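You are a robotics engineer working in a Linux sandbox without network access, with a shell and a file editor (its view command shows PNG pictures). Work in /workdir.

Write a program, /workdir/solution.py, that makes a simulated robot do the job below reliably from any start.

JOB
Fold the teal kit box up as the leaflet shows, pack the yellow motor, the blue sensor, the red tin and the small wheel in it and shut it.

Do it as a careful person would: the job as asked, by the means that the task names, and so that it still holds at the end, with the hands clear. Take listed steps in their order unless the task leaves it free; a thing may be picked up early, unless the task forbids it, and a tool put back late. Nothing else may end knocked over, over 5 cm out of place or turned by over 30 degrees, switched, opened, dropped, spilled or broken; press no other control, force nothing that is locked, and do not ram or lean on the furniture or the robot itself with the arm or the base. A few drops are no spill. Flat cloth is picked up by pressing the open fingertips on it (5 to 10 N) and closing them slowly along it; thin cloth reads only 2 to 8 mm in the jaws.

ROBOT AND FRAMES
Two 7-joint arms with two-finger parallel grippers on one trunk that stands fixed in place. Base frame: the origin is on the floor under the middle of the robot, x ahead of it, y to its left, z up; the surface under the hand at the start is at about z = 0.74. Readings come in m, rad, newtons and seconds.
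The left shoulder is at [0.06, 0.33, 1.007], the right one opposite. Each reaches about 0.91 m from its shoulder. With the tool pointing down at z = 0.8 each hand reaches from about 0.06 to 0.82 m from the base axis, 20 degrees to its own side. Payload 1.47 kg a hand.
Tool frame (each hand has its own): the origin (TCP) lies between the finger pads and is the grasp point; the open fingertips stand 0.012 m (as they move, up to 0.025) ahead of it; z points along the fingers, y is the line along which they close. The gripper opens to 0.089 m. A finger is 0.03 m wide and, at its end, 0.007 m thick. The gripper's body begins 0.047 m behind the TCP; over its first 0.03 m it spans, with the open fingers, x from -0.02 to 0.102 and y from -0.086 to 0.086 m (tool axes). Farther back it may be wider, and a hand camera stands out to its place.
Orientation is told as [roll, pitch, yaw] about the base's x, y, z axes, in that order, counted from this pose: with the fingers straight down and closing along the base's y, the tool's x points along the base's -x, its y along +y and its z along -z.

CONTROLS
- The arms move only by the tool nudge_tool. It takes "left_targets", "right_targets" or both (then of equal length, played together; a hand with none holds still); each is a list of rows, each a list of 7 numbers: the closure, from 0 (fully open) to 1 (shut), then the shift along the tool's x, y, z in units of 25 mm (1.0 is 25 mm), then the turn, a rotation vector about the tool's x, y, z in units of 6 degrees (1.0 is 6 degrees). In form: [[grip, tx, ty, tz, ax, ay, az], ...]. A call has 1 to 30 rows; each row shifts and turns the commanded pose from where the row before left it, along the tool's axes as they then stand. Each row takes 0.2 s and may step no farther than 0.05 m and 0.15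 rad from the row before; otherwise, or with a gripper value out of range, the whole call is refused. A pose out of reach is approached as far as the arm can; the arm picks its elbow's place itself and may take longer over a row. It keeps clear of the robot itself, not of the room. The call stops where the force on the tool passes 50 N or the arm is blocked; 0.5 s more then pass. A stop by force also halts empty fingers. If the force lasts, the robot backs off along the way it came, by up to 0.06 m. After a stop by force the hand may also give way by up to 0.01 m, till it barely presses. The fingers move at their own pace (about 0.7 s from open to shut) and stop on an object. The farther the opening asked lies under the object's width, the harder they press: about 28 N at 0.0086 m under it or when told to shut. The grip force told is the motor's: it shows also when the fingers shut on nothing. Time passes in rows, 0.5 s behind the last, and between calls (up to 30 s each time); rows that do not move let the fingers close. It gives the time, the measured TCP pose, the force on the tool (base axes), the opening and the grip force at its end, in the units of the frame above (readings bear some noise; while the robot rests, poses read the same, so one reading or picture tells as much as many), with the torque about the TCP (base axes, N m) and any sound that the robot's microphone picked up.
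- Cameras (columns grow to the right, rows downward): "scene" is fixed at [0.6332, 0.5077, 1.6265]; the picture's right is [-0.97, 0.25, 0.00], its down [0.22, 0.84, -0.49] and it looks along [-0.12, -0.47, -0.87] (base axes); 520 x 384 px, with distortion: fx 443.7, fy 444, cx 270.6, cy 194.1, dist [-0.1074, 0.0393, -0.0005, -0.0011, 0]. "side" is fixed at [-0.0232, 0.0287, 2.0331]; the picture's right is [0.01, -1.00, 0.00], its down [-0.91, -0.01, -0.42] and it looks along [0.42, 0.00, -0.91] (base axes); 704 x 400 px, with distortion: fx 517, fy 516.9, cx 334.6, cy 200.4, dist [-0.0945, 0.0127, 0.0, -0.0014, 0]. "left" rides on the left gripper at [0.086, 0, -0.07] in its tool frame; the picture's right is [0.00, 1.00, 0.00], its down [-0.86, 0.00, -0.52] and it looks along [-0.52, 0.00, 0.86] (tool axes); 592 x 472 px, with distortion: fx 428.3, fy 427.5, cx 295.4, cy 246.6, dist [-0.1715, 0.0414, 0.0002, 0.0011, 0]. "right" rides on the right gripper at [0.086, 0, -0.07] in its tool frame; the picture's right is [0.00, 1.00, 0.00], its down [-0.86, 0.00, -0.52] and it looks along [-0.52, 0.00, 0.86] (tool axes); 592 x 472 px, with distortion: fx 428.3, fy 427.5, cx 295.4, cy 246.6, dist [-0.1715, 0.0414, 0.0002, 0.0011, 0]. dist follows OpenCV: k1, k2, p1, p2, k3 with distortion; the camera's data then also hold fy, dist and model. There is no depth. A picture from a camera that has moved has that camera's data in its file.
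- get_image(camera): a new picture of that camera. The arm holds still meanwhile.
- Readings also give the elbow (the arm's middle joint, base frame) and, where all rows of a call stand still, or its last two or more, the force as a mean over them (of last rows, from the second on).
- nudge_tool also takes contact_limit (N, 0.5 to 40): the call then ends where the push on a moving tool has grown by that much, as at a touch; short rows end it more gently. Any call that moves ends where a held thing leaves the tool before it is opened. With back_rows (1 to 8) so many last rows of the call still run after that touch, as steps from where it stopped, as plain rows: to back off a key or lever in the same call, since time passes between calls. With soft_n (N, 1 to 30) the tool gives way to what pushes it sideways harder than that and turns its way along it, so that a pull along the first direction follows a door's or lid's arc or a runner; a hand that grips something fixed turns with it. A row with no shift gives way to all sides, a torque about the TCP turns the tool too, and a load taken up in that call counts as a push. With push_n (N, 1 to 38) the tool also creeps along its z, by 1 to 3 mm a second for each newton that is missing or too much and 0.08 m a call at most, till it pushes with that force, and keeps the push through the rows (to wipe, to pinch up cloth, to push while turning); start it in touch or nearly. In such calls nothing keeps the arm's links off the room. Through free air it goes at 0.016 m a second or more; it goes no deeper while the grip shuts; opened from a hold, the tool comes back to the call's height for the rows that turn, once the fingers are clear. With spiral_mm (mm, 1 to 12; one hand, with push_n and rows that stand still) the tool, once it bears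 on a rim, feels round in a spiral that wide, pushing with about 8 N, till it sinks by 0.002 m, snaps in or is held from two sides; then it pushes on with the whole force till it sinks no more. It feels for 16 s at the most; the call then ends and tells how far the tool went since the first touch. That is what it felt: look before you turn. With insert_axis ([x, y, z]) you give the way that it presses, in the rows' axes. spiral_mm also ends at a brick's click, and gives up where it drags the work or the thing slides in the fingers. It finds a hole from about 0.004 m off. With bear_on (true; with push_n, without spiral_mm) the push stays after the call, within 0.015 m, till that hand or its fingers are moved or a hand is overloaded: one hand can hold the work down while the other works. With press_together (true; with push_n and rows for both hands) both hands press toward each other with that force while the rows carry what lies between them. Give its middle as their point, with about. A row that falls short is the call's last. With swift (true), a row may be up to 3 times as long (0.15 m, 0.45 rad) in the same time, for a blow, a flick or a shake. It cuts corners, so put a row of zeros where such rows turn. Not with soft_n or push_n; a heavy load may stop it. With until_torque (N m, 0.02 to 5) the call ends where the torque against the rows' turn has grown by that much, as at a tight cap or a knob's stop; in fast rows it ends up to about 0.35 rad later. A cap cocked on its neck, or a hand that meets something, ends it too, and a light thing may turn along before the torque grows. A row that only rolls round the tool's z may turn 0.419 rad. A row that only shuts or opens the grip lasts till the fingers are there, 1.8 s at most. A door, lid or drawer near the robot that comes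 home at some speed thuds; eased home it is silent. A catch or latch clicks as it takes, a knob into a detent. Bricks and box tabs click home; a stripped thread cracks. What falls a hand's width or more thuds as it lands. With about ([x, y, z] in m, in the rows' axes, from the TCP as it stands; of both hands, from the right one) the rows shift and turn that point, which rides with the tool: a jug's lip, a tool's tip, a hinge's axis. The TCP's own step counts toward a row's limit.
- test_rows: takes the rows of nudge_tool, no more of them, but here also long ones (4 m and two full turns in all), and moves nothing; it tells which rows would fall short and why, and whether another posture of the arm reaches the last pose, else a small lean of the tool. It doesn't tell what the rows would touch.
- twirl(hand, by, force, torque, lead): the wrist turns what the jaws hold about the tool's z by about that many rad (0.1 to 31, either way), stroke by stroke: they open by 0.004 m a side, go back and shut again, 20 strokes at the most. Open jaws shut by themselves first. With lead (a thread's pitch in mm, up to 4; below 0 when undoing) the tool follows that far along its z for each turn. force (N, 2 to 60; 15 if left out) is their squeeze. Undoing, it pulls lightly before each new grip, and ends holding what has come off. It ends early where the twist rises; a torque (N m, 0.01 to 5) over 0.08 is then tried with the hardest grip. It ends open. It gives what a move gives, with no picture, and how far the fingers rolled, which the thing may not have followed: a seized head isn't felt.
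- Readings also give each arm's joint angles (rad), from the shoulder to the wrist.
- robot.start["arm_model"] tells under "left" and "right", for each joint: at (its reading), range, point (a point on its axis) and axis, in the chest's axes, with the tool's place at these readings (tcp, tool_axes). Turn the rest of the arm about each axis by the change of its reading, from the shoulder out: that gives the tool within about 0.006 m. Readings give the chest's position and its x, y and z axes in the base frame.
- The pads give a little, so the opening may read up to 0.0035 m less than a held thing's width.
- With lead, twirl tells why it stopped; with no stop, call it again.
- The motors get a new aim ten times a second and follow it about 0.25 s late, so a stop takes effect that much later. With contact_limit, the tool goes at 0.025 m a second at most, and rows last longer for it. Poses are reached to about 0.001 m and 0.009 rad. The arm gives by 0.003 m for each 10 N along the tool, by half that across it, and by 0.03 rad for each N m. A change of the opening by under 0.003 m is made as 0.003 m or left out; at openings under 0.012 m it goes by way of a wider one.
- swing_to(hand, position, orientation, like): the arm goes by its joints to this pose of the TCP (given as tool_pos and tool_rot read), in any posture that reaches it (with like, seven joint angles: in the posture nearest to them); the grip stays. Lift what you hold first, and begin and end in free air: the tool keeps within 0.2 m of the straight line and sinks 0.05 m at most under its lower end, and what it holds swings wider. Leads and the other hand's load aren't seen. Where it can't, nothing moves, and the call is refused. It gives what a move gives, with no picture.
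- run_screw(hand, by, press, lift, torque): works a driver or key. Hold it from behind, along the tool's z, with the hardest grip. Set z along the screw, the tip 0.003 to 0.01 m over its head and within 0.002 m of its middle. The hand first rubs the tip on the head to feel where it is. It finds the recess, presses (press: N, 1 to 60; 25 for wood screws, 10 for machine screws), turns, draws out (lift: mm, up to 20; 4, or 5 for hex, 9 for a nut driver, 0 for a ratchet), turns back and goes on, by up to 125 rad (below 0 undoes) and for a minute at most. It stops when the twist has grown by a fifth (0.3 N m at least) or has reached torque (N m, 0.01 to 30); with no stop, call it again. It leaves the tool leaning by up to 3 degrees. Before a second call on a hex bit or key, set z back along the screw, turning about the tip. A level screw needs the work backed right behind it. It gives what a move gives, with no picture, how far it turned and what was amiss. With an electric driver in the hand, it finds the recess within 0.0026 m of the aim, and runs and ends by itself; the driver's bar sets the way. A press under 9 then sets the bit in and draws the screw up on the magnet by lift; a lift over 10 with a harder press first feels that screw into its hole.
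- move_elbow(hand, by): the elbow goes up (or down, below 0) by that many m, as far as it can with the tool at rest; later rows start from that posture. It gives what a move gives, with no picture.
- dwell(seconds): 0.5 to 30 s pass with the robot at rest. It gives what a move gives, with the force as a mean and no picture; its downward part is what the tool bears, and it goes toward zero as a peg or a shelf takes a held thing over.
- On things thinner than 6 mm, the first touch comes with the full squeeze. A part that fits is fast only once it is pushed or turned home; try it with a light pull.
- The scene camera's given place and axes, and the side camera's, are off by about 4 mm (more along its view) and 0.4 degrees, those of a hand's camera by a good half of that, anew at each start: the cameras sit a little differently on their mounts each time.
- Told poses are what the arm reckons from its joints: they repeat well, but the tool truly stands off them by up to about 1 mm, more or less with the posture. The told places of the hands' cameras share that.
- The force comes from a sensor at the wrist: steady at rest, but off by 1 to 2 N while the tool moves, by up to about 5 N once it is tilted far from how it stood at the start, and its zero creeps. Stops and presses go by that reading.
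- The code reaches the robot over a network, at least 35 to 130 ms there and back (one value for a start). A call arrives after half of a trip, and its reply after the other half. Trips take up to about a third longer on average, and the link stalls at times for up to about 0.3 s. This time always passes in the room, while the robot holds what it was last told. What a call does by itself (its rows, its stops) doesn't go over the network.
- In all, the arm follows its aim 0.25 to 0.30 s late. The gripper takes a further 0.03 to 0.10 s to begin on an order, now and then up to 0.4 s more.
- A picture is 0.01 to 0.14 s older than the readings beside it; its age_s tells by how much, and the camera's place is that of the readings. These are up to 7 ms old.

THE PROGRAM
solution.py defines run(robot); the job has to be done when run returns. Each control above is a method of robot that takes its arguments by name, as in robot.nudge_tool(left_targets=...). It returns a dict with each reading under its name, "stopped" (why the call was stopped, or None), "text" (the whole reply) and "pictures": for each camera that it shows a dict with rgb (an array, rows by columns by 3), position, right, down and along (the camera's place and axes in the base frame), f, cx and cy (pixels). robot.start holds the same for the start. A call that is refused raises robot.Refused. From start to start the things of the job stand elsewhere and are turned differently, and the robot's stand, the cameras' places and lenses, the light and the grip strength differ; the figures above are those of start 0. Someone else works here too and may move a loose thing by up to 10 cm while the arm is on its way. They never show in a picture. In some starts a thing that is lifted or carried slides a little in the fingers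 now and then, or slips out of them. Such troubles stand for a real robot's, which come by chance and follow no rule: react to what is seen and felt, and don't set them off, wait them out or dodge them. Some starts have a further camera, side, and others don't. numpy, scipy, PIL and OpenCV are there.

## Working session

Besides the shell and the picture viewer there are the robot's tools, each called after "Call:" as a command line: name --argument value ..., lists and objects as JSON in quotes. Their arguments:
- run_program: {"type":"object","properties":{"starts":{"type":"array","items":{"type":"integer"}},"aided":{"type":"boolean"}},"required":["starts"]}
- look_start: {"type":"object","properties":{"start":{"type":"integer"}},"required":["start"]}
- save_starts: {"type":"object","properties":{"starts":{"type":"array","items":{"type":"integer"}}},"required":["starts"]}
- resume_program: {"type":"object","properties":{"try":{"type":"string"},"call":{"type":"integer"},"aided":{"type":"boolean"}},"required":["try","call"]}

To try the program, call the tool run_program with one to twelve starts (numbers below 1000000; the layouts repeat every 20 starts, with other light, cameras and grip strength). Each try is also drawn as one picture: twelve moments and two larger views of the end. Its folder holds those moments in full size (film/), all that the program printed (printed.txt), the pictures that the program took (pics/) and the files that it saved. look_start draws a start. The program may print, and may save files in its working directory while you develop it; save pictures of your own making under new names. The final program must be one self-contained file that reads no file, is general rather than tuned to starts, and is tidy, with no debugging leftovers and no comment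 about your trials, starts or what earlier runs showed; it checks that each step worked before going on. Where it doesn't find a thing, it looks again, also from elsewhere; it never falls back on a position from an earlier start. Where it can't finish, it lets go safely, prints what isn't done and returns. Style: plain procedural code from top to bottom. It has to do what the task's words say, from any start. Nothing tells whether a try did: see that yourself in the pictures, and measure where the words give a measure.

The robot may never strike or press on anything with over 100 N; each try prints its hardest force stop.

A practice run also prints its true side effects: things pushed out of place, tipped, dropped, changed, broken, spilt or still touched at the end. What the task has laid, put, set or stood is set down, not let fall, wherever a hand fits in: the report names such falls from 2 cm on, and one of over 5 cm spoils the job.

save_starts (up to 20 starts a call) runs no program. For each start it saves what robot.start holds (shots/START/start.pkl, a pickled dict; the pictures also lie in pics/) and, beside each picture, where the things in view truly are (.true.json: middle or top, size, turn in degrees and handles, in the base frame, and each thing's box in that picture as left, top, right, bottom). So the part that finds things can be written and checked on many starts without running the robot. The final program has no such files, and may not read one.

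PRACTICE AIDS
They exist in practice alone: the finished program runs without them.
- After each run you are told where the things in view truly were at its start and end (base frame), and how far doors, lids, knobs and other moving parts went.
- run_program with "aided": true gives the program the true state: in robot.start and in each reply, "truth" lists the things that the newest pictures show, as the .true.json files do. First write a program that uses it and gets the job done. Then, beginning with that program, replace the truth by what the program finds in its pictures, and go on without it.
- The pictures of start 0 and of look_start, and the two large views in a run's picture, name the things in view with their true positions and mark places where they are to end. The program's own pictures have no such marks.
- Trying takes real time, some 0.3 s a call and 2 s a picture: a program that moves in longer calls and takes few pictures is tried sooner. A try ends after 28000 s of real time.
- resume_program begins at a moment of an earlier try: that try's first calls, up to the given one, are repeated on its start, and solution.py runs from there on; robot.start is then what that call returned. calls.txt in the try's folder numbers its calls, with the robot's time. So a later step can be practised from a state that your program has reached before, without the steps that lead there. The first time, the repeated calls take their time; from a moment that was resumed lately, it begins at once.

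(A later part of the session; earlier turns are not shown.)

```bash
cd /workdir && for s in 13 16 19 2; do echo "#### $s"; awk '/== shut_lid/{f=1} f' runs/049_start$s/log.txt | head -22 | cut -c1-220; done
```

```text
#### 13
== shut_lid
536 touch_down>travel>move l[ -1.9  90.2 110.1] F[-0.1  0.4  0.4] o0 d(-0,-0,0.0)
537 touch_down>travel>move l[-1.5 90.  63.3] F[-0.2  0.2  0. ] o0 d(-0,-0,0.0)
538 hold_rim>touch_down>move l[-0.9 89.4 51.3] F[-0.2  0.6  0.9] o0 d(-0,-0,0.0)
539 hold_rim>press>push l[-0.9 89.2 51. ] F[-0.2  2.1 10.6] o0 d(-0,-0,0.0)
540 hold_rim>press>push l[-0.7 88.1 51. ] F[-2.2  3.  20.2] o0 d(-0,-0,0.0) inner=91
541 hold_rim>press>push l[-0.7 88.  50.9] F[-1.6  3.4 27. ] o0 d(-0,-0,0.0)
542 locate>look>move r[ 109.4 -169.6  320.2] F[ 0.1 -0.3 -0.4] o88 d(-0,-0,0.0)
543 locate>look>snap d(-0,-0,0.0)
  LOCATE 543 145/0.004 err(0.6,1.8,-0.1) back 48/48 lid 37/36
544 shut_lid>move r[  -0.5 -259.9  271. ] F[-0.4 -0.4 -0.5] o0 d(-1,-2,0.1)
545 shut_lid>travel>move r[   0.7 -128.7   99.8] F[-0.3 -0.9 -0.3] o0 d(-1,-1,-0.4) back=53
546 shut_lid>travel>move r[   0.6 -128.6   33.3] F[-1.7 -2.5  1.6] o0 d(-1,-1,-0.4)
  SETBACK something is under the right hand
547 let_go>release>move r[   0.6 -133.8   40.6] F[-0.7 -0.6 -0.5] o24 d(-1,-1,-0.4) back=48 lid=35
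548 park>rise>move r[   1.1 -133.7  129.6] F[-0.6 -0.8 -0.3] o24 d(-1,-1,-0.4) back=52
549 release>park>move r[ -28.6 -341.4  265.2] F[ 0.3 -0.2  0.2] o24 d(-1,-2,0.1) back=48
550 release>park>swing r[ -28.4 -341.6  265.3] F[ 0.1 -0.4 -0.4] o24 d(-1,-2,0.1)
551 park>rise>push l[-1.4 87.8 51.3] F[1.1 1.2 2.5] o0 d(-1,-2,0.1)
552 park>rise>move l[ -2.4  87.5 128.6] F[-0.3  0.4 -0.1] o0 d(-1,-2,0.1)
553 release>park>move l[-12.9 339.  265.8] F[-0.3  0.   0.2] o0 d(-1,-2,0.6)
554 release>park>swing l[-12.6 338.8 265.8] F[-0.1  0.3  0.1] o0 d(-1,-2,0.6)
#### 16
== shut_lid
493 touch_down>travel>move l[ -0.6  89.2 111.3] F[-0.2 -0.6  0.1] o0 d(1,-0,0.1)
494 touch_down>travel>move l[-0.5 89.3 65.4] F[-0.3 -0.6  0.1] o0 d(1,-0,0.1)
495 hold_rim>touch_down>move l[-0.9 88.7 52.4] F[-0.  -0.3  0.6] o0 d(1,-0,0.1)
496 hold_rim>press>push l[-0.9 88.1 52.3] F[-1.1  1.  10.3] o0 d(1,-0,0.1)
497 hold_rim>press>push l[-0.9 87.4 52.3] F[-3.7  1.3 21.9] o0 d(1,-0,0.1)
498 hold_rim>press>push l[-0.9 87.2 52.1] F[-3.9  3.2 28. ] o0 d(1,-0,0.1)
499 locate>look>move r[ 109.6 -169.7  320.4] F[ 0.1 -0.8 -0.2] o89 d(1,-0,-0.0)
500 locate>look>snap d(1,-0,-0.0)
  LOCATE 500 192/0.001 err(-0.7,1.8,-0.2) back 48/48 lid 35/35
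501 shut_lid>move r[   0.2 -260.2  270.5] F[-0.  -0.6 -0.4] o0 d(1,-2,0.4)
502 shut_lid>travel>move r[  -0.6 -128.9   99.2] F[-0.  -0.9 -0.4] o0 d(1,-1,0.7) back=54
503 shut_lid>travel>move r[  -1.  -129.5   32.9] F[ 0.1 -1.1  0.1] o0 d(1,-2,0.7) back=51
  SETBACK something is under the right hand
504 let_go>release>move r[  -1.2 -134.4   40.4] F[ 0.2 -0.6 -0.6] o25 d(1,-2,0.7) back=48
505 park>rise>move r[  -0.3 -135.4  129.4] F[-0.  -0.8 -0.6] o25 d(1,-2,0.7) back=53
506 release>park>move r[  31.3 -341.9  265.5] F[-0.4 -0.9  0.3] o25 d(1,-2,0.3) back=48
507 release>park>swing r[  30.8 -342.6  264.3] F[-0.  -0.8 -0.2] o25 d(1,-2,0.3)
508 park>rise>push l[-1.5 87.1 52.2] F[-0.2 -0.1  2.9] o0 d(1,-2,0.3)
509 park>rise>move l[ -2.1  86.4 129.8] F[-0.2 -0.7  0.2] o0 d(1,-2,0.4)
510 release>park>move l[ 46.9 338.1 265.6] F[-0.3  0.2  0.4] o0 d(1,-2,0.7)
511 release>park>swing l[ 46.  337.4 265.6] F[-0.5 -0.1  0.4] o0 d(1,-2,0.7)
#### 19
== shut_lid
532 touch_down>travel>move l[  0.2  88.9 111.2] F[ 0.5  1.  -0.5] o0 d(-1,-0,0.2)
533 touch_down>travel>move l[ 0.2 89.2 65.1] F[ 0.4  0.8 -0.1] o0 d(-1,0,0.4)
534 hold_rim>touch_down>move l[ 0.4 88.5 52.8] F[0.2 1.2 0.1] o0 d(-1,0,0.4)
535 hold_rim>press>push l[ 0.3 88.3 52.5] F[ 0.1  2.1 10.3] o0 d(-1,0,0.4)
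536 hold_rim>press>push l[ 0.5 87.4 52.4] F[-1.   3.4 20. ] o0 d(-1,0,0.4)
537 hold_rim>press>push l[ 0.5 87.3 52.3] F[-2.5  4.7 27.6] o0 d(-1,0,0.4)
538 locate>look>move r[ 110.5 -169.9  319.3] F[ 0.1 -0.2  0.1] o89 d(-1,-0,0.5)
539 locate>look>snap d(-1,-0,0.5)
  LOCATE 539 157/0.002 err(1.2,2.2,-0.7) back 48/48 lid 37/37
540 shut_lid>move r[   0.6 -259.7  269.6] F[-0.4  0.  -0.2] o0 d(-1,-2,0.8)
541 shut_lid>travel>move r[  -0.8 -128.3  100.8] F[ 0.2 -0.1 -0.1] o0 d(-1,-1,0.6) back=53
542 shut_lid>travel>move r[  -0.8 -128.2   33.9] F[-0.9 -1.6  1.6] o0 d(-1,-2,0.6)
  SETBACK something is under the right hand
543 let_go>release>move r[  -0.4 -133.7   41. ] F[-0.3 -0.3 -0.4] o25 d(-1,-2,0.6) back=49 lid=35
544 park>rise>move r[  -0.4 -133.5  130.2] F[-0.6  0.1 -0.7] o25 d(-1,-2,0.6) back=52
545 release>park>move r[ -19.1 -341.8  264.8] F[ 0.4 -0.2 -0.2] o25 d(-1,-2,0.7) back=48
546 release>park>swing r[ -18.8 -341.5  264.9] F[0.5 0.1 0.3] o25 d(-1,-2,0.7)
547 park>rise>push l[-0.5 86.9 52.3] F[1.4 1.1 2.2] o0 d(-1,-2,0.7)
548 park>rise>move l[ -0.6  86.7 129.5] F[ 0.2  0.8 -0.8] o0 d(-1,-2,0.8)
549 release>park>move l[-14.5 338.3 265. ] F[ 0.3  1.1 -0.3] o0 d(-1,-2,0.6)
550 release>park>swing l[-14.3 338.2 264.8] F[ 0.3  0.9 -0.4] o0 d(-1,-2,0.6)
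#### 2
== shut_lid
499 touch_down>travel>move l[ -0.6  91.1 110.9] F[-1.3  0.1  0.2] o0 d(-1,-2,-0.1)
500 touch_down>travel>move l[-0.7 90.7 64.9] F[-1.5 -0.3  0.2] o0 d(-1,-2,-0.1)
501 hold_rim>touch_down>move l[-0.3 90.2 51.5] F[-1.2  0.2  0.4] o0 d(-1,-2,-0.1)
502 hold_rim>press>push l[-0.2 89.7 51.1] F[-1.8  1.5 11.7] o0 d(-1,-2,-0.1)
503 hold_rim>press>push l[-0.1 88.8 50.9] F[-3.   2.6 21.3] o0 d(-1,-2,-0.1)
504 hold_rim>press>push l[-0.1 88.7 50.9] F[-2.6  3.4 26.4] o0 d(-0,-2,-0.1)
505 locate>look>move r[ 109.3 -170.4  320.1] F[ 0.1 -0.3 -0.1] o89 d(-0,-2,-0.0)
506 locate>look>snap d(-0,-2,0.0)
  LOCATE 506 153/0.001 err(-0.8,0.5,-0.1) back 48/48 lid 37/36
507 shut_lid>move r[  -0.6 -260.5  269.8] F[ 0.3 -0.4  0.1] o0 d(1,-1,0.1)
508 shut_lid>travel>move r[   0.2 -128.6  100.3] F[ 0.6 -0.9  0.2] o0 d(0,0,0.2) back=52
509 shut_lid>travel>move r[   0.6 -128.3   32.5] F[ 1.  -1.4  1.5] o0 d(0,0,0.2) back=50
  SETBACK something is under the right hand
510 let_go>release>move r[   0.4 -133.9   39.9] F[ 0.6 -0.5  0.3] o25 d(0,0,0.2) back=49
511 park>rise>move r[   0.9 -134.3  130.1] F[ 0.4 -0.  -0.1] o25 d(0,0,0.2) back=52
512 release>park>move r[ -24.5 -340.   265.5] F[-0.1 -0.6  0.3] o25 d(1,-0,0.0) back=48
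513 release>park>swing r[ -25.7 -340.1  264.6] F[ 0.7 -0.   0.1] o25 d(1,-1,0.0)
514 park>rise>push l[ 0.  91.8 51.2] F[-0.3  0.1  2.8] o0 d(1,-1,0.0)
515 park>rise>move l[ -1.4  91.9 128. ] F[-1.1 -0.3  0. ] o0 d(1,-1,0.1)
516 release>park>move l[ -3.9 340.3 265. ] F[-1.  -0.4 -0.1] o0 d(0,-0,0.2)
517 release>park>swing l[ -4.7 339.4 264.9] F[-1.  -0.1  0.3] o0 d(0,-0,0.2)
```

```bash
cd /workdir && for s in 13 16 19; do echo "#### $s"; awk '/== fold_sides/{f=1} f' runs/049_start$s/log.txt | awk '$1>=22 && $1<=47 || /\|/' | head -34 | cut -c1-250; done
```

```text
#### 13
22 touch_down>travel>move r[ 30.6 -15.7 111.5] F[-0.4 -0.1 -0.3] o0 d(-0,0,-0.0)
23 touch_down>travel>move r[ 30.6 -14.1  19.3] F[-0.4 -0.2  0. ] o0 d(-0,0,-0.0)
24 hold_down>touch_down>move r[ 31.1 -14.1   8.9] F[-0.3 -0.2  0.3] o0 d(-0,0,-0.2)
25 hold_down>press>push r[ 31.  -14.2   8.6] F[ 0.7  2.3 14.4] o0 d(-0,0,-0.2)
26 hold_down>press>push r[ 30.9 -14.4   8.3] F[-0.7  1.6 27.3] o0 d(-0,0,-0.2)
27 hold_down>press>push r[ 30.9 -14.5   8.3] F[-1.6  3.2 38.1] o0 d(-0,0,-0.2)
28 locate>look>move l[-40.2 149.5 220.3] F[-0.1  0.3 -0.1] o89 d(-0,0,-0.2)
29 locate>look>snap d(-0,0,-0.2)
30 lift_edge>travel>move l[-110.8   36.2  110.2] F[-0.1  0.1 -0.2] o89 d(-0,1,-0.2)
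31 lift_edge>travel>move l[-111.3   36.4    9.4] F[-0.   0.2  0.1] o89 d(-0,1,-0.2)
32 fold_panel>lift_edge>move l[-111.1   36.1    1.4] F[ 0.2 -0.3  0. ] o89 d(-0,1,-0.2)
33 fold_panel>lift_edge>move l[-102.4   35.8    1. ] F[-8.2 -0.5  3.9] o89 d(-0,1,-0.2)
34 fold_panel>lift_edge>move l[-102.4   35.9    1. ] F[-8.1 -0.3  4. ] o89 d(-0,1,-0.2)
35 fold_panel>lift_edge>move l[-102.3   35.8    0.7] F[-10.6   1.2   6.4] o89 d(-0,1,-0.2)
36 fold_panel>lift_edge>move l[-102.    36.1    4.7] F[-9.2 -0.7 -0.7] o89 d(-0,1,-0.2) ns=4
37 fold_panel>lift_edge>move l[-101.4   36.7    4.1] F[-12.   -1.2   0.2] o89 d(-0,1,-0.2)
38 fold_panel>lift_edge>move l[-101.1   36.9    3.6] F[-12.5  -0.2  -0.5] o89 d(1,1,-0.2)
39 fold_panel>lift_edge>move l[-99.9  37.5   8.6] F[-12.1  -0.7  -0.5] o89 d(1,1,-0.5) ns=8
40 fold_panel>lift_edge>move l[-99.3  37.5   8.3] F[-14.3   0.9  -0.2] o89 d(1,1,-0.7)
41 fold_panel>lift_edge>move l[-98.4  37.9   8. ] F[-14.9   1.    0.3] o89 d(2,1,-0.8)
42 fold_panel>lift_edge>move l[-96.2  38.1  15.6] F[-15.3   2.    0. ] o89 d(3,0,-1.0) ns=16
43 fold_panel>lift_edge>move l[-91.9  37.2  22.8] F[ 0.2  0.4 -0.1] o89
   | stopped in row 3 (right hand): the force on the tool passed its limit at 50 N (the readings are from after the stop); the commanded pose is now the measured one d(7,-0,-2.0) ns=2
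44 let_go>release>move l[-94.3  36.7  33.3] F[-0.   0.2  0. ] o89 d(7,-0,-2.0)
45 park>rise>move l[-93.7  36.7 130. ] F[0.1 0.1 0.2] o89 d(7,-0,-2.0)
46 release>park>move l[-44.1 302.7 277.9] F[-0.1  0.1  0.1] o89 d(7,-0,-2.0)
47 release>park>swing l[-43.5 302.  277.9] F[-0.1  0.3  0. ] o89 d(7,-0,-2.0)
  JOINTS max|j| {'left': array([2.9, 0.7, 2.6, 2.7, 1.4, 2.8]), 'right': array([0.3, 0.5, 0.4, 2.3, 1.4, 2.1])}
  JOINTS max|j| {'left': array([0.5, 0.8, 0.9, 2.6, 1.3, 2.9]), 'right': array([0.2, 0.5, 0.1, 2.6, 1.3, 1.5])}
  JOINTS max|j| {'left': array([0.6, 0.5, 0.8, 2.4, 1.3, 2.2]), 'right': array([0.2, 0.5, 0.1, 2.6, 1.3, 1.5])}
   | stopped in row 2 (right hand): the force on the tool passed its limit at 54 N (the readings are from after the stop); the commanded pose is now the measured one d(4,-0,-0.1) rim=66 inner=114
   | right hand out of reach, approached as far as the arm can: row 1 (row 1: joint 7 at its end (1 is at the shoulder); short by 0.009 m and 0.0 rad) d(4,-0,-0.1)
   | heard: click, click d(6,-2,0.4) rim=91 inner=90
  JOINTS max|j| {'left': array([0.8, 0.6, 0.5, 2.4, 1.3, 2.2]), 'right': array([2. , 1. , 1.1, 2.6, 1.6, 3.1])}
#### 16
22 touch_down>travel>move l[ 28.6  14.4 109.3] F[ 0.1 -0.6 -0.4] o0 d(1,0,0.0)
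23 touch_down>travel>move l[28.6 14.  18.7] F[-0.2 -0.1 -0.4] o0 d(1,0,0.0)
24 hold_down>touch_down>move l[29.  13.9  9. ] F[-0.2 -0.4  0.1] o0 d(1,0,0.0)
25 hold_down>press>push l[29.  14.   8.7] F[ 0.2 -1.5 14.6] o0 d(1,0,0.0)
26 hold_down>press>push l[29.1 14.1  8.7] F[-0.4 -1.5 28.2] o0 d(1,0,0.0)
27 hold_down>press>push l[29.1 14.2  8.6] F[-1.7 -2.4 37.2] o0 d(1,0,0.0)
28 locate>look>move r[ -40.6 -150.2  219.8] F[-0.2 -0.2  0. ] o89 d(1,0,0.0)
29 locate>look>snap d(1,0,0.0)
30 lift_edge>travel>move r[-110.4  -34.9  110.6] F[-0.1  0.   0. ] o89 d(1,-0,0.0)
31 lift_edge>travel>move r[-109.8  -34.4    9.9] F[-0.1 -0.1  0. ] o89 d(1,-0,0.0)
32 fold_panel>lift_edge>move r[-110.5  -34.4    2.5] F[0. 0. 0.] o89 d(1,-0,0.0)
33 fold_panel>lift_edge>move r[-101.1  -34.9    1.4] F[-8.1  0.4  5.5] o89 d(1,-0,0.0)
34 fold_panel>lift_edge>move r[-101.1  -34.8    1.4] F[-8.3  0.4  5.7] o89 d(1,-0,0.0)
35 fold_panel>lift_edge>move r[-101.1  -34.8    1.4] F[-8.1  0.2  5.7] o89 d(1,-0,0.0)
36 fold_panel>lift_edge>move r[-100.9  -34.9    1.1] F[-11.7   0.2   8.6] o89 d(1,-0,0.0)
37 fold_panel>lift_edge>move r[-100.5  -35.1    4.9] F[-9.2  2.1 -0.7] o89 d(1,-0,0.2) ns=3
38 fold_panel>lift_edge>move r[-100.3  -35.2    3.4] F[-12.1   0.8   0.2] o89 d(1,-0,0.4)
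39 fold_panel>lift_edge>move r[-98.9 -35.7   9.7] F[-11.4   0.9  -0.9] o89 d(2,-0,0.7) ns=9
40 fold_panel>lift_edge>move r[-98.1 -36.3   8.4] F[-14.1  -1.   -0.4] o89 d(3,-0,0.7)
41 fold_panel>lift_edge>move r[-97.3 -36.5   8.3] F[-14.9  -0.9   0.3] o89 d(3,0,1.0) ns=8
42 fold_panel>lift_edge>move r[-94.7 -37.   15.1] F[-15.3  -2.6  -0.2] o89 d(4,0,1.1) ns=15
43 fold_panel>lift_edge>move r[-90.2 -36.9  33.8] F[-0.1  0.2  0.1] o89
   | stopped in row 6 (left hand): the force on the tool passed its limit at 50 N (the readings are from after the stop); the commanded pose is now the measured one d(9,3,1.9) ns=4
44 let_go>release>move r[-93.6 -37.7  43.2] F[0.  0.2 0.2] o89 d(9,2,1.7)
45 park>rise>move r[-94.2 -36.7 130.1] F[ 0.1 -0.  -0.2] o89 d(9,2,1.7)
46 release>park>move r[ -78.2 -252.4  277.8] F[-0.1  0.  -0.1] o89 d(9,2,1.9)
47 release>park>swing r[ -77.2 -253.7  277.5] F[-0.1 -0.1  0. ] o89 d(9,2,1.9)
  JOINTS max|j| {'left': array([0.6, 0.5, 0.7, 2.4, 1.3, 3. ]), 'right': array([0.5, 0.5, 0.7, 3. , 1.3, 2.9])}
  JOINTS max|j| {'left': array([0.6, 0.6, 0.9, 2.7, 1.3, 3.1]), 'right': array([0.4, 0.5, 0.1, 2.7, 1.3, 1.5])}
  JOINTS max|j| {'left': array([0.6, 0.5, 0.7, 2.5, 1.3, 2.2]), 'right': array([0.4, 0.5, 0.1, 2.7, 1.3, 1.5])}
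   | heard: click, click d(4,-1,-0.5) rim=87 inner=94
  JOINTS max|j| {'left': array([1. , 0.5, 0.6, 2.5, 1.3, 2.2]), 'right': array([0.3, 0.5, 1.4, 2.7, 1.3, 2.7])}
  JOINTS max|j| {'left': array([0.4, 0.5, 0.6, 2.3, 1.3, 2.3]), 'right': array([0.9, 0.6, 0.5, 2.9, 1.3, 1.9])}
  JOINTS max|j| {'left': array([0.6, 0.6, 0.5, 2.3, 1.3, 1.5]), 'right': array([0.4, 0.9, 0.4, 3.1, 1.3, 1.9])}
#### 19
22 touch_down>travel>move r[ 30.7 -15.3 109.6] F[-0.8 -0.  -0.3] o0 d(-1,0,0.6)
23 touch_down>travel>move r[ 29.8 -15.   18. ] F[-0.3  0.4 -0.2] o0 d(-1,0,0.6)
24 hold_down>touch_down>move r[ 30.5 -14.9   8.7] F[-0.8 -0.2  0.5] o0 d(0,1,0.3)
25 hold_down>press>push r[ 30.2 -15.    8.6] F[-0.2  1.4 16. ] o0 d(0,0,0.5)
26 hold_down>press>push r[ 30.2 -15.1   8.4] F[-1.2  1.9 29.1] o0 d(0,0,0.5)
27 hold_down>press>push r[ 30.  -15.1   8.4] F[-1.6  3.  36.9] o0 d(0,0,0.5)
28 locate>look>move l[-40.1 149.8 220.1] F[-0.   0.1  0.2] o89 d(0,0,0.5)
29 locate>look>snap d(0,0,0.5)
30 lift_edge>travel>move l[-110.1   36.   109.8] F[0.2 0.1 0.2] o89 d(-0,1,0.5)
31 lift_edge>travel>move l[-110.5   36.1    8.9] F[0.1 0.1 0.4] o89 d(-0,1,0.5)
32 fold_panel>lift_edge>move l[-109.9   36.6    2.1] F[0.1 0.  0.3] o89 d(-0,1,0.5)
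33 fold_panel>lift_edge>move l[-102.2   35.7    1.6] F[-8.8  1.3  4.3] o89 d(-0,1,0.5)
34 fold_panel>lift_edge>move l[-102.2   35.7    1.5] F[-8.8  1.3  4.5] o89 d(-0,1,0.5)
35 fold_panel>lift_edge>move l[-102.1   35.7    1.4] F[-10.4   0.6   5. ] o89 d(-0,1,0.5)
36 fold_panel>lift_edge>move l[-101.7   35.8    4.9] F[-9.1  0.1 -0.6] o89 d(-0,1,0.5) ns=3
37 fold_panel>lift_edge>move l[-101.4   36.     4.5] F[-12.1  -0.5   0.1] o89 d(-0,1,0.3)
38 fold_panel>lift_edge>move l[-100.3   36.3   10.2] F[-11.8   1.2  -0.9] o89 d(1,1,-0.0) ns=9
39 fold_panel>lift_edge>move l[-99.2  36.4   9.7] F[-14.2   1.8   0.3] o89 d(1,1,-0.0)
40 fold_panel>lift_edge>move l[-98.8  36.7   9.3] F[-14.8   2.    0.3] o89 d(2,1,-0.4)
41 fold_panel>lift_edge>move l[-95.9  37.2  16.6] F[-15.5   2.4   0.4] o89 d(3,0,-0.4) ns=17
42 fold_panel>lift_edge>move l[-93.2  36.4  28.1] F[ 0.  -0.1  0.4] o89
   | stopped in row 4 (right hand): the force on the tool passed its limit at 50 N (the readings are from after the stop); the commanded pose is now the measured one d(7,-1,-1.2) ns=4
43 let_go>release>move l[-96.4  36.3  37.2] F[ 0.  -0.1  0.1] o89 d(7,-1,-1.2)
44 park>rise>move l[-96.3  36.4 130.1] F[ 0.   0.  -0.1] o89 d(7,-1,-1.2)
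45 release>park>move l[-76.4 375.3 278.1] F[ 0.4 -0.1 -0.3] o89 d(7,-1,-1.0)
46 release>park>swing l[-76.7 375.4 277.3] F[-0.   0.1 -0.2] o89 d(7,-1,-1.0)
47 park>rise>push r[ 34.4 -15.8   9.1] F[-0.8 -0.4  2.3] o0 d(7,-1,-1.0)
  JOINTS max|j| {'left': array([1.3, 0.6, 0.7, 2.5, 1.4, 3. ]), 'right': array([0.2, 0.5, 0.3, 2.3, 1.4, 2.1])}
  JOINTS max|j| {'left': array([0.5, 0.7, 0.9, 2.6, 1.3, 2.9]), 'right': array([0.2, 0.5, 0.1, 2.6, 1.3, 1.5])}
  JOINTS max|j| {'left': array([0.5, 0.5, 0.8, 2.4, 1.3, 2.2]), 'right': array([0.2, 0.5, 0.1, 2.6, 1.3, 1.5])}
   | stopped in row 1 (right hand): the force on the tool passed its limit at 51 N (the readings are from after the stop); the commanded pose is now the measured one d(5,-1,-0.3) rim=66 inner=114
   | heard: click, click d(5,-2,0.2) rim=88 inner=93
  JOINTS max|j| {'left': array([0.8, 0.6, 0.5, 2.4, 1.3, 2.2]), 'right': array([2.9, 0.6, 2.6, 2.6, 1.4, 3.1])}
  JOINTS max|j| {'left': array([0.4, 0.7, 0.6, 2.3, 1.3, 2.2]), 'right': array([0.6, 0.5, 0.5, 2.8, 1.3, 1.9])}
```

```bash
cd /workdir && ls runs/049_start13 runs/048_start13; diff <(sed -n '1,/^RESUME/p' runs/048_start14/solution.py 2>/dev/null) <(sed -n '1,/^RESUME/p' solution.py) | head -150; for s in 14 9; do echo "#### $s"; awk '/== shut_lid/{f=1} f' runs/048_start$s/log.txt | sed -n '8,30p' | cut -c1-200; done
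```

```text
runs/048_start13:
calls.txt
film
film.png
log.txt
looks.pkl
mark_fold_front_ears.pkl
mark_fold_sides.pkl
mark_lock_front_wall.pkl
mark_raise_front_wall.pkl
mark_survey.pkl
pics
printed.txt
solution.py

runs/049_start13:
calls.txt
film
film.png
log.txt
looks.pkl
mark_fold_back_ears.pkl
mark_fold_front_ears.pkl
mark_fold_lid_edges.pkl
mark_fold_sides.pkl
mark_lock_front_wall.pkl
mark_motor.pkl
mark_raise_back_wall.pkl
mark_raise_front_wall.pkl
mark_sensor.pkl
mark_shut_lid.pkl
mark_survey.pkl
mark_tin.pkl
mark_wheel.pkl
pics
printed.txt
solution.py
34a35,43
> def succeeds(action, *arguments):
>     try:
>         action(*arguments)
>         return True
>     except (Setback, state["robot"].Refused) as trouble:
>         print(trouble)
>         return False
> 
> 
544a554
>     """Take a hand up and aside, and let its arm take its usual posture again."""
547a558
>     succeeds(swing, hand, position, rot)
589c600
<         park(hand)
---
>         swing(hand, *parking(hand))
630c641
<     press(hand, 36)
---
>     press(hand, 34)
697c708
<     move(hand, *[at(a, np.interp(a, (45, 70), (radius, length - 10)), np.interp(a, (40, 70), (3, tilt)))
---
>     move(hand, *[at(a, np.interp(a, (40, 70), (radius, length - 10)), np.interp(a, (27, 43), (3, tilt)))
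751,752c762,763
<     for hand in HANDS:
<         park(hand)
---
>     park(hand)
>     park(OTHER[hand])
816,819c827,829
<     if RIGHT not in state["pressing"]:
<         bring_box(-100)
<         hold_down(RIGHT, 0, -60)
<         confirm_place(LEFT, FRONT_VIEW)
---
>     bring_box(-100)
>     hold_down(RIGHT, 0, -60)
>     confirm_place(LEFT, FRONT_VIEW)
832d841
<     pin_for_front()
833a843
>         pin_for_front()
852,855c862,872
<     rising = [(FRONT_Y + 94 * cos(fold), 94 * sin(fold)) for fold in np.linspace(40, 100, 13)]
<     travel(LEFT, at(178, 58, 30, 222), 125)
<     move(LEFT, *[at(y, z, 30, y + 44) for y, z in rising], step=9)
<     move(LEFT, *[over(fold) for fold in np.linspace(40, 180, 19)], step=4)
---
>     if state["rolled"]:
>         travel(LEFT, at(95, 76, 30, 147), 125)
>         move(LEFT, at(34, 76, 30, 86), step=5)
>     else:
>         rising = [(FRONT_Y + 94 * cos(fold), 94 * sin(fold)) for fold in np.linspace(40, 100, 13)]
>         travel(LEFT, at(178, 58, 30, 222), 125)
>         move(LEFT, *[at(y, z, 30, y + 44) for y, z in rising], step=9)
>         move(LEFT, *[over(fold) for fold in np.linspace(40, 79, 6)], step=4)
>     state["rolled"] = True
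>     state["box"].update(front=50, rim=35, inner=74)  # where it springs back to if it is let go
>     move(LEFT, *[over(fold) for fold in np.linspace(86, 180, 13)], step=4)
860,862c877,879
< def click_tabs():
<     """With the doubled wall pinched by the left hand, press its rim until the tabs click into their slots."""
<     state["heard"] = ""
---
> def press_tabs(newtons):
>     """Both hands bear on the doubled wall: the left that pinches it, and the right on its rim."""
>     move(LEFT, station(*FRONT_GRIP, 0))
864,866c881,883
<     press(RIGHT, 36, -0.25 * Y)
<     for _ in range(6):
<         if "click" in state["heard"] or force(LEFT)[2] > 32:
---
>     press(RIGHT, newtons, -0.25 * Y)
>     for _ in range(7):
>         if "click" in state["heard"] or force(LEFT)[2] > 33:
869,876d885
<     set_grip(LEFT, 30)
<     wait(3)
<     rise(RIGHT)
<     if "click" not in state["heard"]:
<         raise Setback("the tabs did not click into their slots")
<     state["locked"] = True
<     state["box"].update(front=90, rim=90, inner=90)
<     park(RIGHT)
879a889,890
>     if state["locked"]:
>         return
882c893,903
<     click_tabs()
---
>     state["heard"] = ""
>     for newtons in (32, 36, 30, 38):
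>         succeeds(press_tabs, newtons)
>         if "click" in state["heard"]:
>             break
>     else:
>         raise Setback("the tabs did not click into their slots")
>     state["locked"] = True
>     state["box"].update(front=90, rim=90, inner=90)
>     set_grip(LEFT, 30)
>     wait(3)
894,895d914
<     park(RIGHT)
<     set_grip(LEFT, 40)
937,938d955
<     park(RIGHT)
<     park(LEFT)
1077c1094
<     roll(12)
---
>     roll(9.5)
1093c1110
<     ("lock the inner wall", lock_front_wall, ["front", "rim", "inner"]),
---
>     ("lock the inner wall", lock_front_wall, ["front"]),
1103,1116d1119
< def succeeds(action, *arguments):
<     try:
<         action(*arguments)
<         return True
<     except (Setback, state["robot"].Refused) as trouble:
<         print(trouble)
<         return False
< 
< 
< def begin():
<     for hand in HANDS:
<         swing(hand, *parking(hand))
< 
< 
1119,1121c1122,1126
<     if hand not in state["pressing"]:
<         position, rot = measured(hand)
<         width = min(opening(hand) + 15, OPEN)
---
>     position, rot = measured(hand)
>     if np.linalg.norm(position - parking(hand)[0]) < 10:
>         return
>     if hand not in state["pressing"] and fingertip(hand)[2] < 100:
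>         width = min(opening(hand) + 25, OPEN)
1128c1133
<     """Put back what is carried; the hand that pins the box leaves last."""
---
>     """Put back what is carried and clear both hands; the one that pins the box leaves last."""
1137c1142
<     """Do a step; after a setback, let go, look at the box anew and try again."""
---
#### 14
426 locate>look>move r[ 110.7 -170.   319.2] F[ 0.4  0.3 -0.3] o88 d(0,-0,-0.3)
427 locate>look>snap d(0,-0,-0.3)
  LOCATE 427 140/0.002 err(-0.7,0.8,0.3) back 47/48 lid 38/37
428 shut_lid>move r[   0.2 -259.7  269.9] F[ 0.   0.2 -0.7] o0 d(1,-1,-0.3)
429 shut_lid>travel>move r[  -2.  -129.6   99.6] F[-0.1  0.2 -0.6] o0 d(1,-0,-0.5) back=52
430 shut_lid>travel>move r[  -2.  -129.7   22.7] F[ 0.   0.3 -0.6] o0 d(1,-0,-0.5) back=49
431 shut_lid>move r[ -1.1 -80.4  58.5] F[-0.1 -2.3  0.3] o0 d(1,-0,-0.5) back=90 lid=51
432 shut_lid>press>push r[ -1.5 -79.8  57.2] F[ 1.4 -0.8  7.1] o0 d(1,-0,-0.5) lid=55
433 shut_lid>press>push r[ -2.  -80.2  56.6] F[ 0.5 -2.2 14.7] o0 d(1,-0,-0.5)
434 shut_lid>press>push r[ -1.9 -80.6  56.3] F[ 0.3 -2.  19.5] o0 d(1,-0,-0.5)
435 shut_lid>rise>push l[ 0.7 89.5 52.4] F[0.6 0.7 2.7] o0 d(1,-0,-0.5)
436 shut_lid>rise>move l[-0.2 89.4 65. ] F[ 0.2  0.1 -0.6] o0 d(1,-0,-0.5)
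437 shut_lid>move l[ -0.6 130.3  63. ] F[ 0.6  0.1 -0.7] o0 d(1,-0,-0.5)
438 shut_lid>roll>move r[ -1.7 -80.5  55.3] F[-1.3 -4.8 20.3] o0 d(1,0,-0.5) nbe=91 lid=68
439 shut_lid>move l[-0.7 85.3 61.9] F[ 0.8  3.2 -0.5] o0 d(1,1,-0.5) lid=62 flap=100
440 shut_lid>roll>move r[ -1.2 -79.8  56.1] F[-1.5 -7.5 21.1] o0 d(1,1,-0.5) lid=76 flap=103
441 shut_lid>move l[ -0.5 115.2  62.6] F[ 0.4  0.2 -0.4] o0 d(1,2,-0.5) lid=79 flap=97
442 shut_lid>roll>move r[ -1.  -78.2  54.8] F[ 1.6 -5.  21.3] o0 d(1,2,-0.5) lid=92 flap=88
443 shut_lid>wait l[ -0.3 114.9  63. ] F[ 0.3  0.2 -0.6] o0 r[ -1.1 -77.6  54.9] F[ 1.5 -3.6 20.6] o0 d(1,3,-0.5) motor[-38.  -27.5  11.7] y-89 t0 sensor[-38.2  40.5  11.7] y-88 t0 tin[ 27.9 -34.2  11
444 park>rise>push r[ -1.5 -78.6  55.5] F[ 1.2 -0.5  2.5] o0 d(1,3,-0.5) nbe=90 flap=87
445 park>rise>move r[ -1.9 -79.3 129.3] F[ 0.4  0.6 -0.4] o0 d(1,3,-0.5) fbe=90 rim=87 back=88 lid=95 flap=85
446 shut_lid>park>move r[ -75.5 -337.7  264.9] F[ 0.1  0.4 -0.1] o0 d(1,2,-0.5)
447 park>rise>move l[ -0.6 115.1 130.1] F[ 0.3  0.4 -0.7] o0 d(1,2,-0.5)
#### 9
417 locate>look>move r[ 109.8 -169.8  319.7] F[-0.2  0.   0. ] o89 d(-1,-0,0.4)
418 locate>look>snap d(-1,-0,0.4)
  LOCATE 418 149/0.002 err(0.3,0.5,-0.4) back 48/48 lid 38/37
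419 shut_lid>move r[  -0.1 -259.9  270.3] F[0.4 0.2 0.2] o0 d(-0,-1,0.3)
420 shut_lid>travel>move r[  -0.9 -129.6   99.5] F[ 0.1 -0.5 -0.3] o0 d(0,-0,0.5) back=52
421 shut_lid>travel>move r[  -0.9 -129.5   23.4] F[ 0.1 -0.2  0. ] o0 d(0,-0,0.5) back=49
422 shut_lid>move r[ -0.4 -80.4  58.6] F[ 0.2 -2.6  0.7] o0 d(0,-0,0.5) nbe=90 back=90 lid=50
423 shut_lid>press>push r[ -0.1 -79.4  57.3] F[ 1.1 -1.4  7.1] o0 d(0,-0,0.5) lid=54
424 shut_lid>press>push r[ -0.3 -79.6  56.8] F[-0.1 -1.8 15. ] o0 d(0,-0,0.5)
425 shut_lid>press>push r[ -0.3 -79.6  56.6] F[-0.5 -2.5 19.7] o0 d(0,-0,0.5)
426 shut_lid>rise>push l[ 0.4 90.3 51.5] F[ 1.5 -0.6  2.4] o0 d(0,-0,0.5)
427 shut_lid>rise>move l[ 0.3 90.  65.3] F[ 0.4 -1.  -0.3] o0 d(0,-0,0.5)
428 shut_lid>move l[  0.8 129.6  63.3] F[ 0.1 -0.9 -0.3] o0 d(0,-0,0.5)
429 shut_lid>roll>move r[  0.1 -79.8  55.6] F[-0.7 -5.3 19.3] o0 d(0,0,0.5) lid=68
430 shut_lid>move l[-0.3 85.  62.5] F[ 0.7  2.3 -0.4] o0 d(0,1,0.5) lid=64 flap=102
431 shut_lid>roll>move r[  0.2 -78.9  56.2] F[-1.  -7.3 21.2] o0 d(0,1,0.5) lid=75
432 shut_lid>move l[ -0.3 114.5  63.5] F[-0.  -0.5 -0.1] o0 d(0,2,0.5) lid=78 flap=97
433 shut_lid>roll>move r[  0.3 -77.6  55. ] F[ 1.4 -5.1 20.2] o0 d(0,2,0.5) rim=89 inner=91 lid=92 flap=88
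434 shut_lid>wait l[ -0.4 114.4  63.5] F[-0.1 -0.5 -0.2] o0 r[  0.4 -76.8  55. ] F[ 0.3 -3.8 20.2] o0 d(0,3,0.5) motor[-39.  -27.2  11.8] y-89 t0 sensor[-36.3  39.8  11.8] y-89 t0 tin[ 27.9 -32.9  11.
435 park>rise>push r[ -0.4 -77.2  55.5] F[ 1.  -0.8  2.4] o0 d(0,3,0.5)
436 park>rise>move r[ -1.6 -77.7 129.1] F[ 0.5  0.1 -0.8] o0 d(0,3,0.5) fbe=90 back=88 lid=95 flap=85
437 shut_lid>park>move r[  26.8 -342.1  264.9] F[ 0.1  0.4 -1.2] o0 d(0,3,0.5)
438 park>rise>move l[ -0.5 115.1 130.3] F[ 0.1 -0.2 -0.1] o0 d(0,3,0.5)
```

```bash
cd /workdir && for r in 048_start5 048_start9 048_start14 048_start13 049_start2; do echo "#### $r"; grep -E "hold_down>press|lift_edge>move|stopped" runs/$r/log.txt | awk '$1<50 || /stopped/' | tail -n 6 | cut -c1-170; done; sed -n '40,46p' runs/049_start13/calls.txt | cut -c1-600
```

```text
#### 048_start5
39 fold_panel>lift_edge>move l[-101.1   34.6    4.7] F[-12.5   0.4   0.1] o89 d(0,2,-0.4)
40 fold_panel>lift_edge>move l[-100.2   35.1   10.3] F[-13.3   1.5   0.3] o89 d(1,2,-0.6) ns=9
41 fold_panel>lift_edge>move l[-99.7  35.2  10.2] F[-13.7   1.   -0.1] o89 d(1,2,-0.6)
42 fold_panel>lift_edge>move l[-98.7  35.4  10. ] F[-15.2   1.8   0.9] o89 d(2,2,-0.7)
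43 fold_panel>lift_edge>move l[-96.1  35.8  17.5] F[-15.3   2.4   0.9] o89 d(3,2,-1.1) ns=18
44 fold_panel>lift_edge>move l[-74.1  35.1  61.3] F[-12.2   6.7  13.6] o89 d(4,1,-1.2) ns=59
#### 048_start9
38 fold_panel>lift_edge>move r[-100.6  -35.6    4.4] F[-11.9  -0.4   0. ] o89 d(1,2,0.6)
39 fold_panel>lift_edge>move r[-99.  -36.   10.3] F[-11.2  -0.5  -1.2] o89 d(1,2,0.9) ns=10
40 fold_panel>lift_edge>move r[-98.1 -36.8   9.3] F[-14.8  -1.    0. ] o89 d(2,2,0.9)
41 fold_panel>lift_edge>move r[-97.6 -36.9   8.5] F[-15.2  -1.9  -0.2] o89 d(2,2,1.1) ns=8
42 fold_panel>lift_edge>move r[-94.9 -37.6  16.7] F[-15.5  -1.1   0.8] o89 d(3,2,1.4) ns=17
43 fold_panel>lift_edge>move r[-77.  -36.9  56.2] F[-22.2 -12.5  23.3] o89 d(5,2,1.5) ns=52
#### 048_start14
37 fold_panel>lift_edge>move l[-101.3   34.2    3.2] F[-12.6   0.4   0.5] o89 d(-0,1,-0.2)
38 fold_panel>lift_edge>move l[-100.3   34.5    8.6] F[-12.3   1.8  -0.7] o89 d(1,0,-0.4) ns=8
39 fold_panel>lift_edge>move l[-99.8  34.5   8.2] F[-14.2   1.8  -0.5] o89 d(1,0,-0.5)
40 fold_panel>lift_edge>move l[-99.   35.    7.9] F[-15.    2.1   0.2] o89 d(2,-0,-0.8)
41 fold_panel>lift_edge>move l[-95.8  34.8  15.3] F[-16.3   3.5   0.1] o89 d(3,-1,-0.8) ns=15
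42 fold_panel>lift_edge>move l[-70.1  33.7  57.6] F[-3.1 -0.5 -0.2] o89 d(4,-2,-1.1) ns=64
#### 048_start13
   | stopped in row 2 (right hand): the force on the tool passed its limit at 60 N (the readings are from after the stop); the commanded pose is now the measured one d(2,
  SETBACK the left hand was stopped: stopped in row 2 (right hand): the force on the tool passed its limit at 60 N (the readings are from after the stop); the commanded p
   | stopped in row 1 (left hand): the held thing left the tool; the commanded pose is now the measured one d(2,-1,-1.3) TILT1
   | stopped in row 1 (right hand): the force on the tool passed its limit at 58 N (the readings are from after the stop); the commanded pose is now the measured one d(2,
  SETBACK the left hand was stopped: stopped in row 1 (right hand): the force on the tool passed its limit at 58 N (the readings are from after the stop); the commanded p
   | stopped in row 1 (left hand): the held thing left the tool; the commanded pose is now the measured one d(2,1,-1.7)
#### 049_start2
40 fold_panel>lift_edge>move l[-99.3  37.4   8.8] F[-14.6   1.8   0.3] o89 d(1,-1,-0.8)
41 fold_panel>lift_edge>move l[-96.1  37.9  16.4] F[-14.8   1.2   0.5] o89 d(3,-2,-1.0) ns=17
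42 fold_panel>lift_edge>move l[-95.9  37.9  16.3] F[-15.5   3.1   1.4] o89 d(3,-2,-1.2)
43 fold_panel>lift_edge>move l[-76.8  37.2  57.1] F[-19.9   6.4  18.8] o89 d(5,-3,-1.3) ns=53
   | stopped in row 14 (left hand): the held thing left the tool; the commanded pose is now the measured one d(-1,-1,-0.1) sensor[-37.   36.4  11.9] y-88 t0
  SETBACK the left hand was stopped: stopped in row 14 (left hand): the held thing left the tool; the commanded pose is now the measured one
40 81.3 s nudge_tool
41 82.1 s nudge_tool
42 83.6 s nudge_tool
43 86.5 s nudge_tool
44 88.5 s nudge_tool
45 90.3 s nudge_tool
46 92.7 s nudge_tool
```

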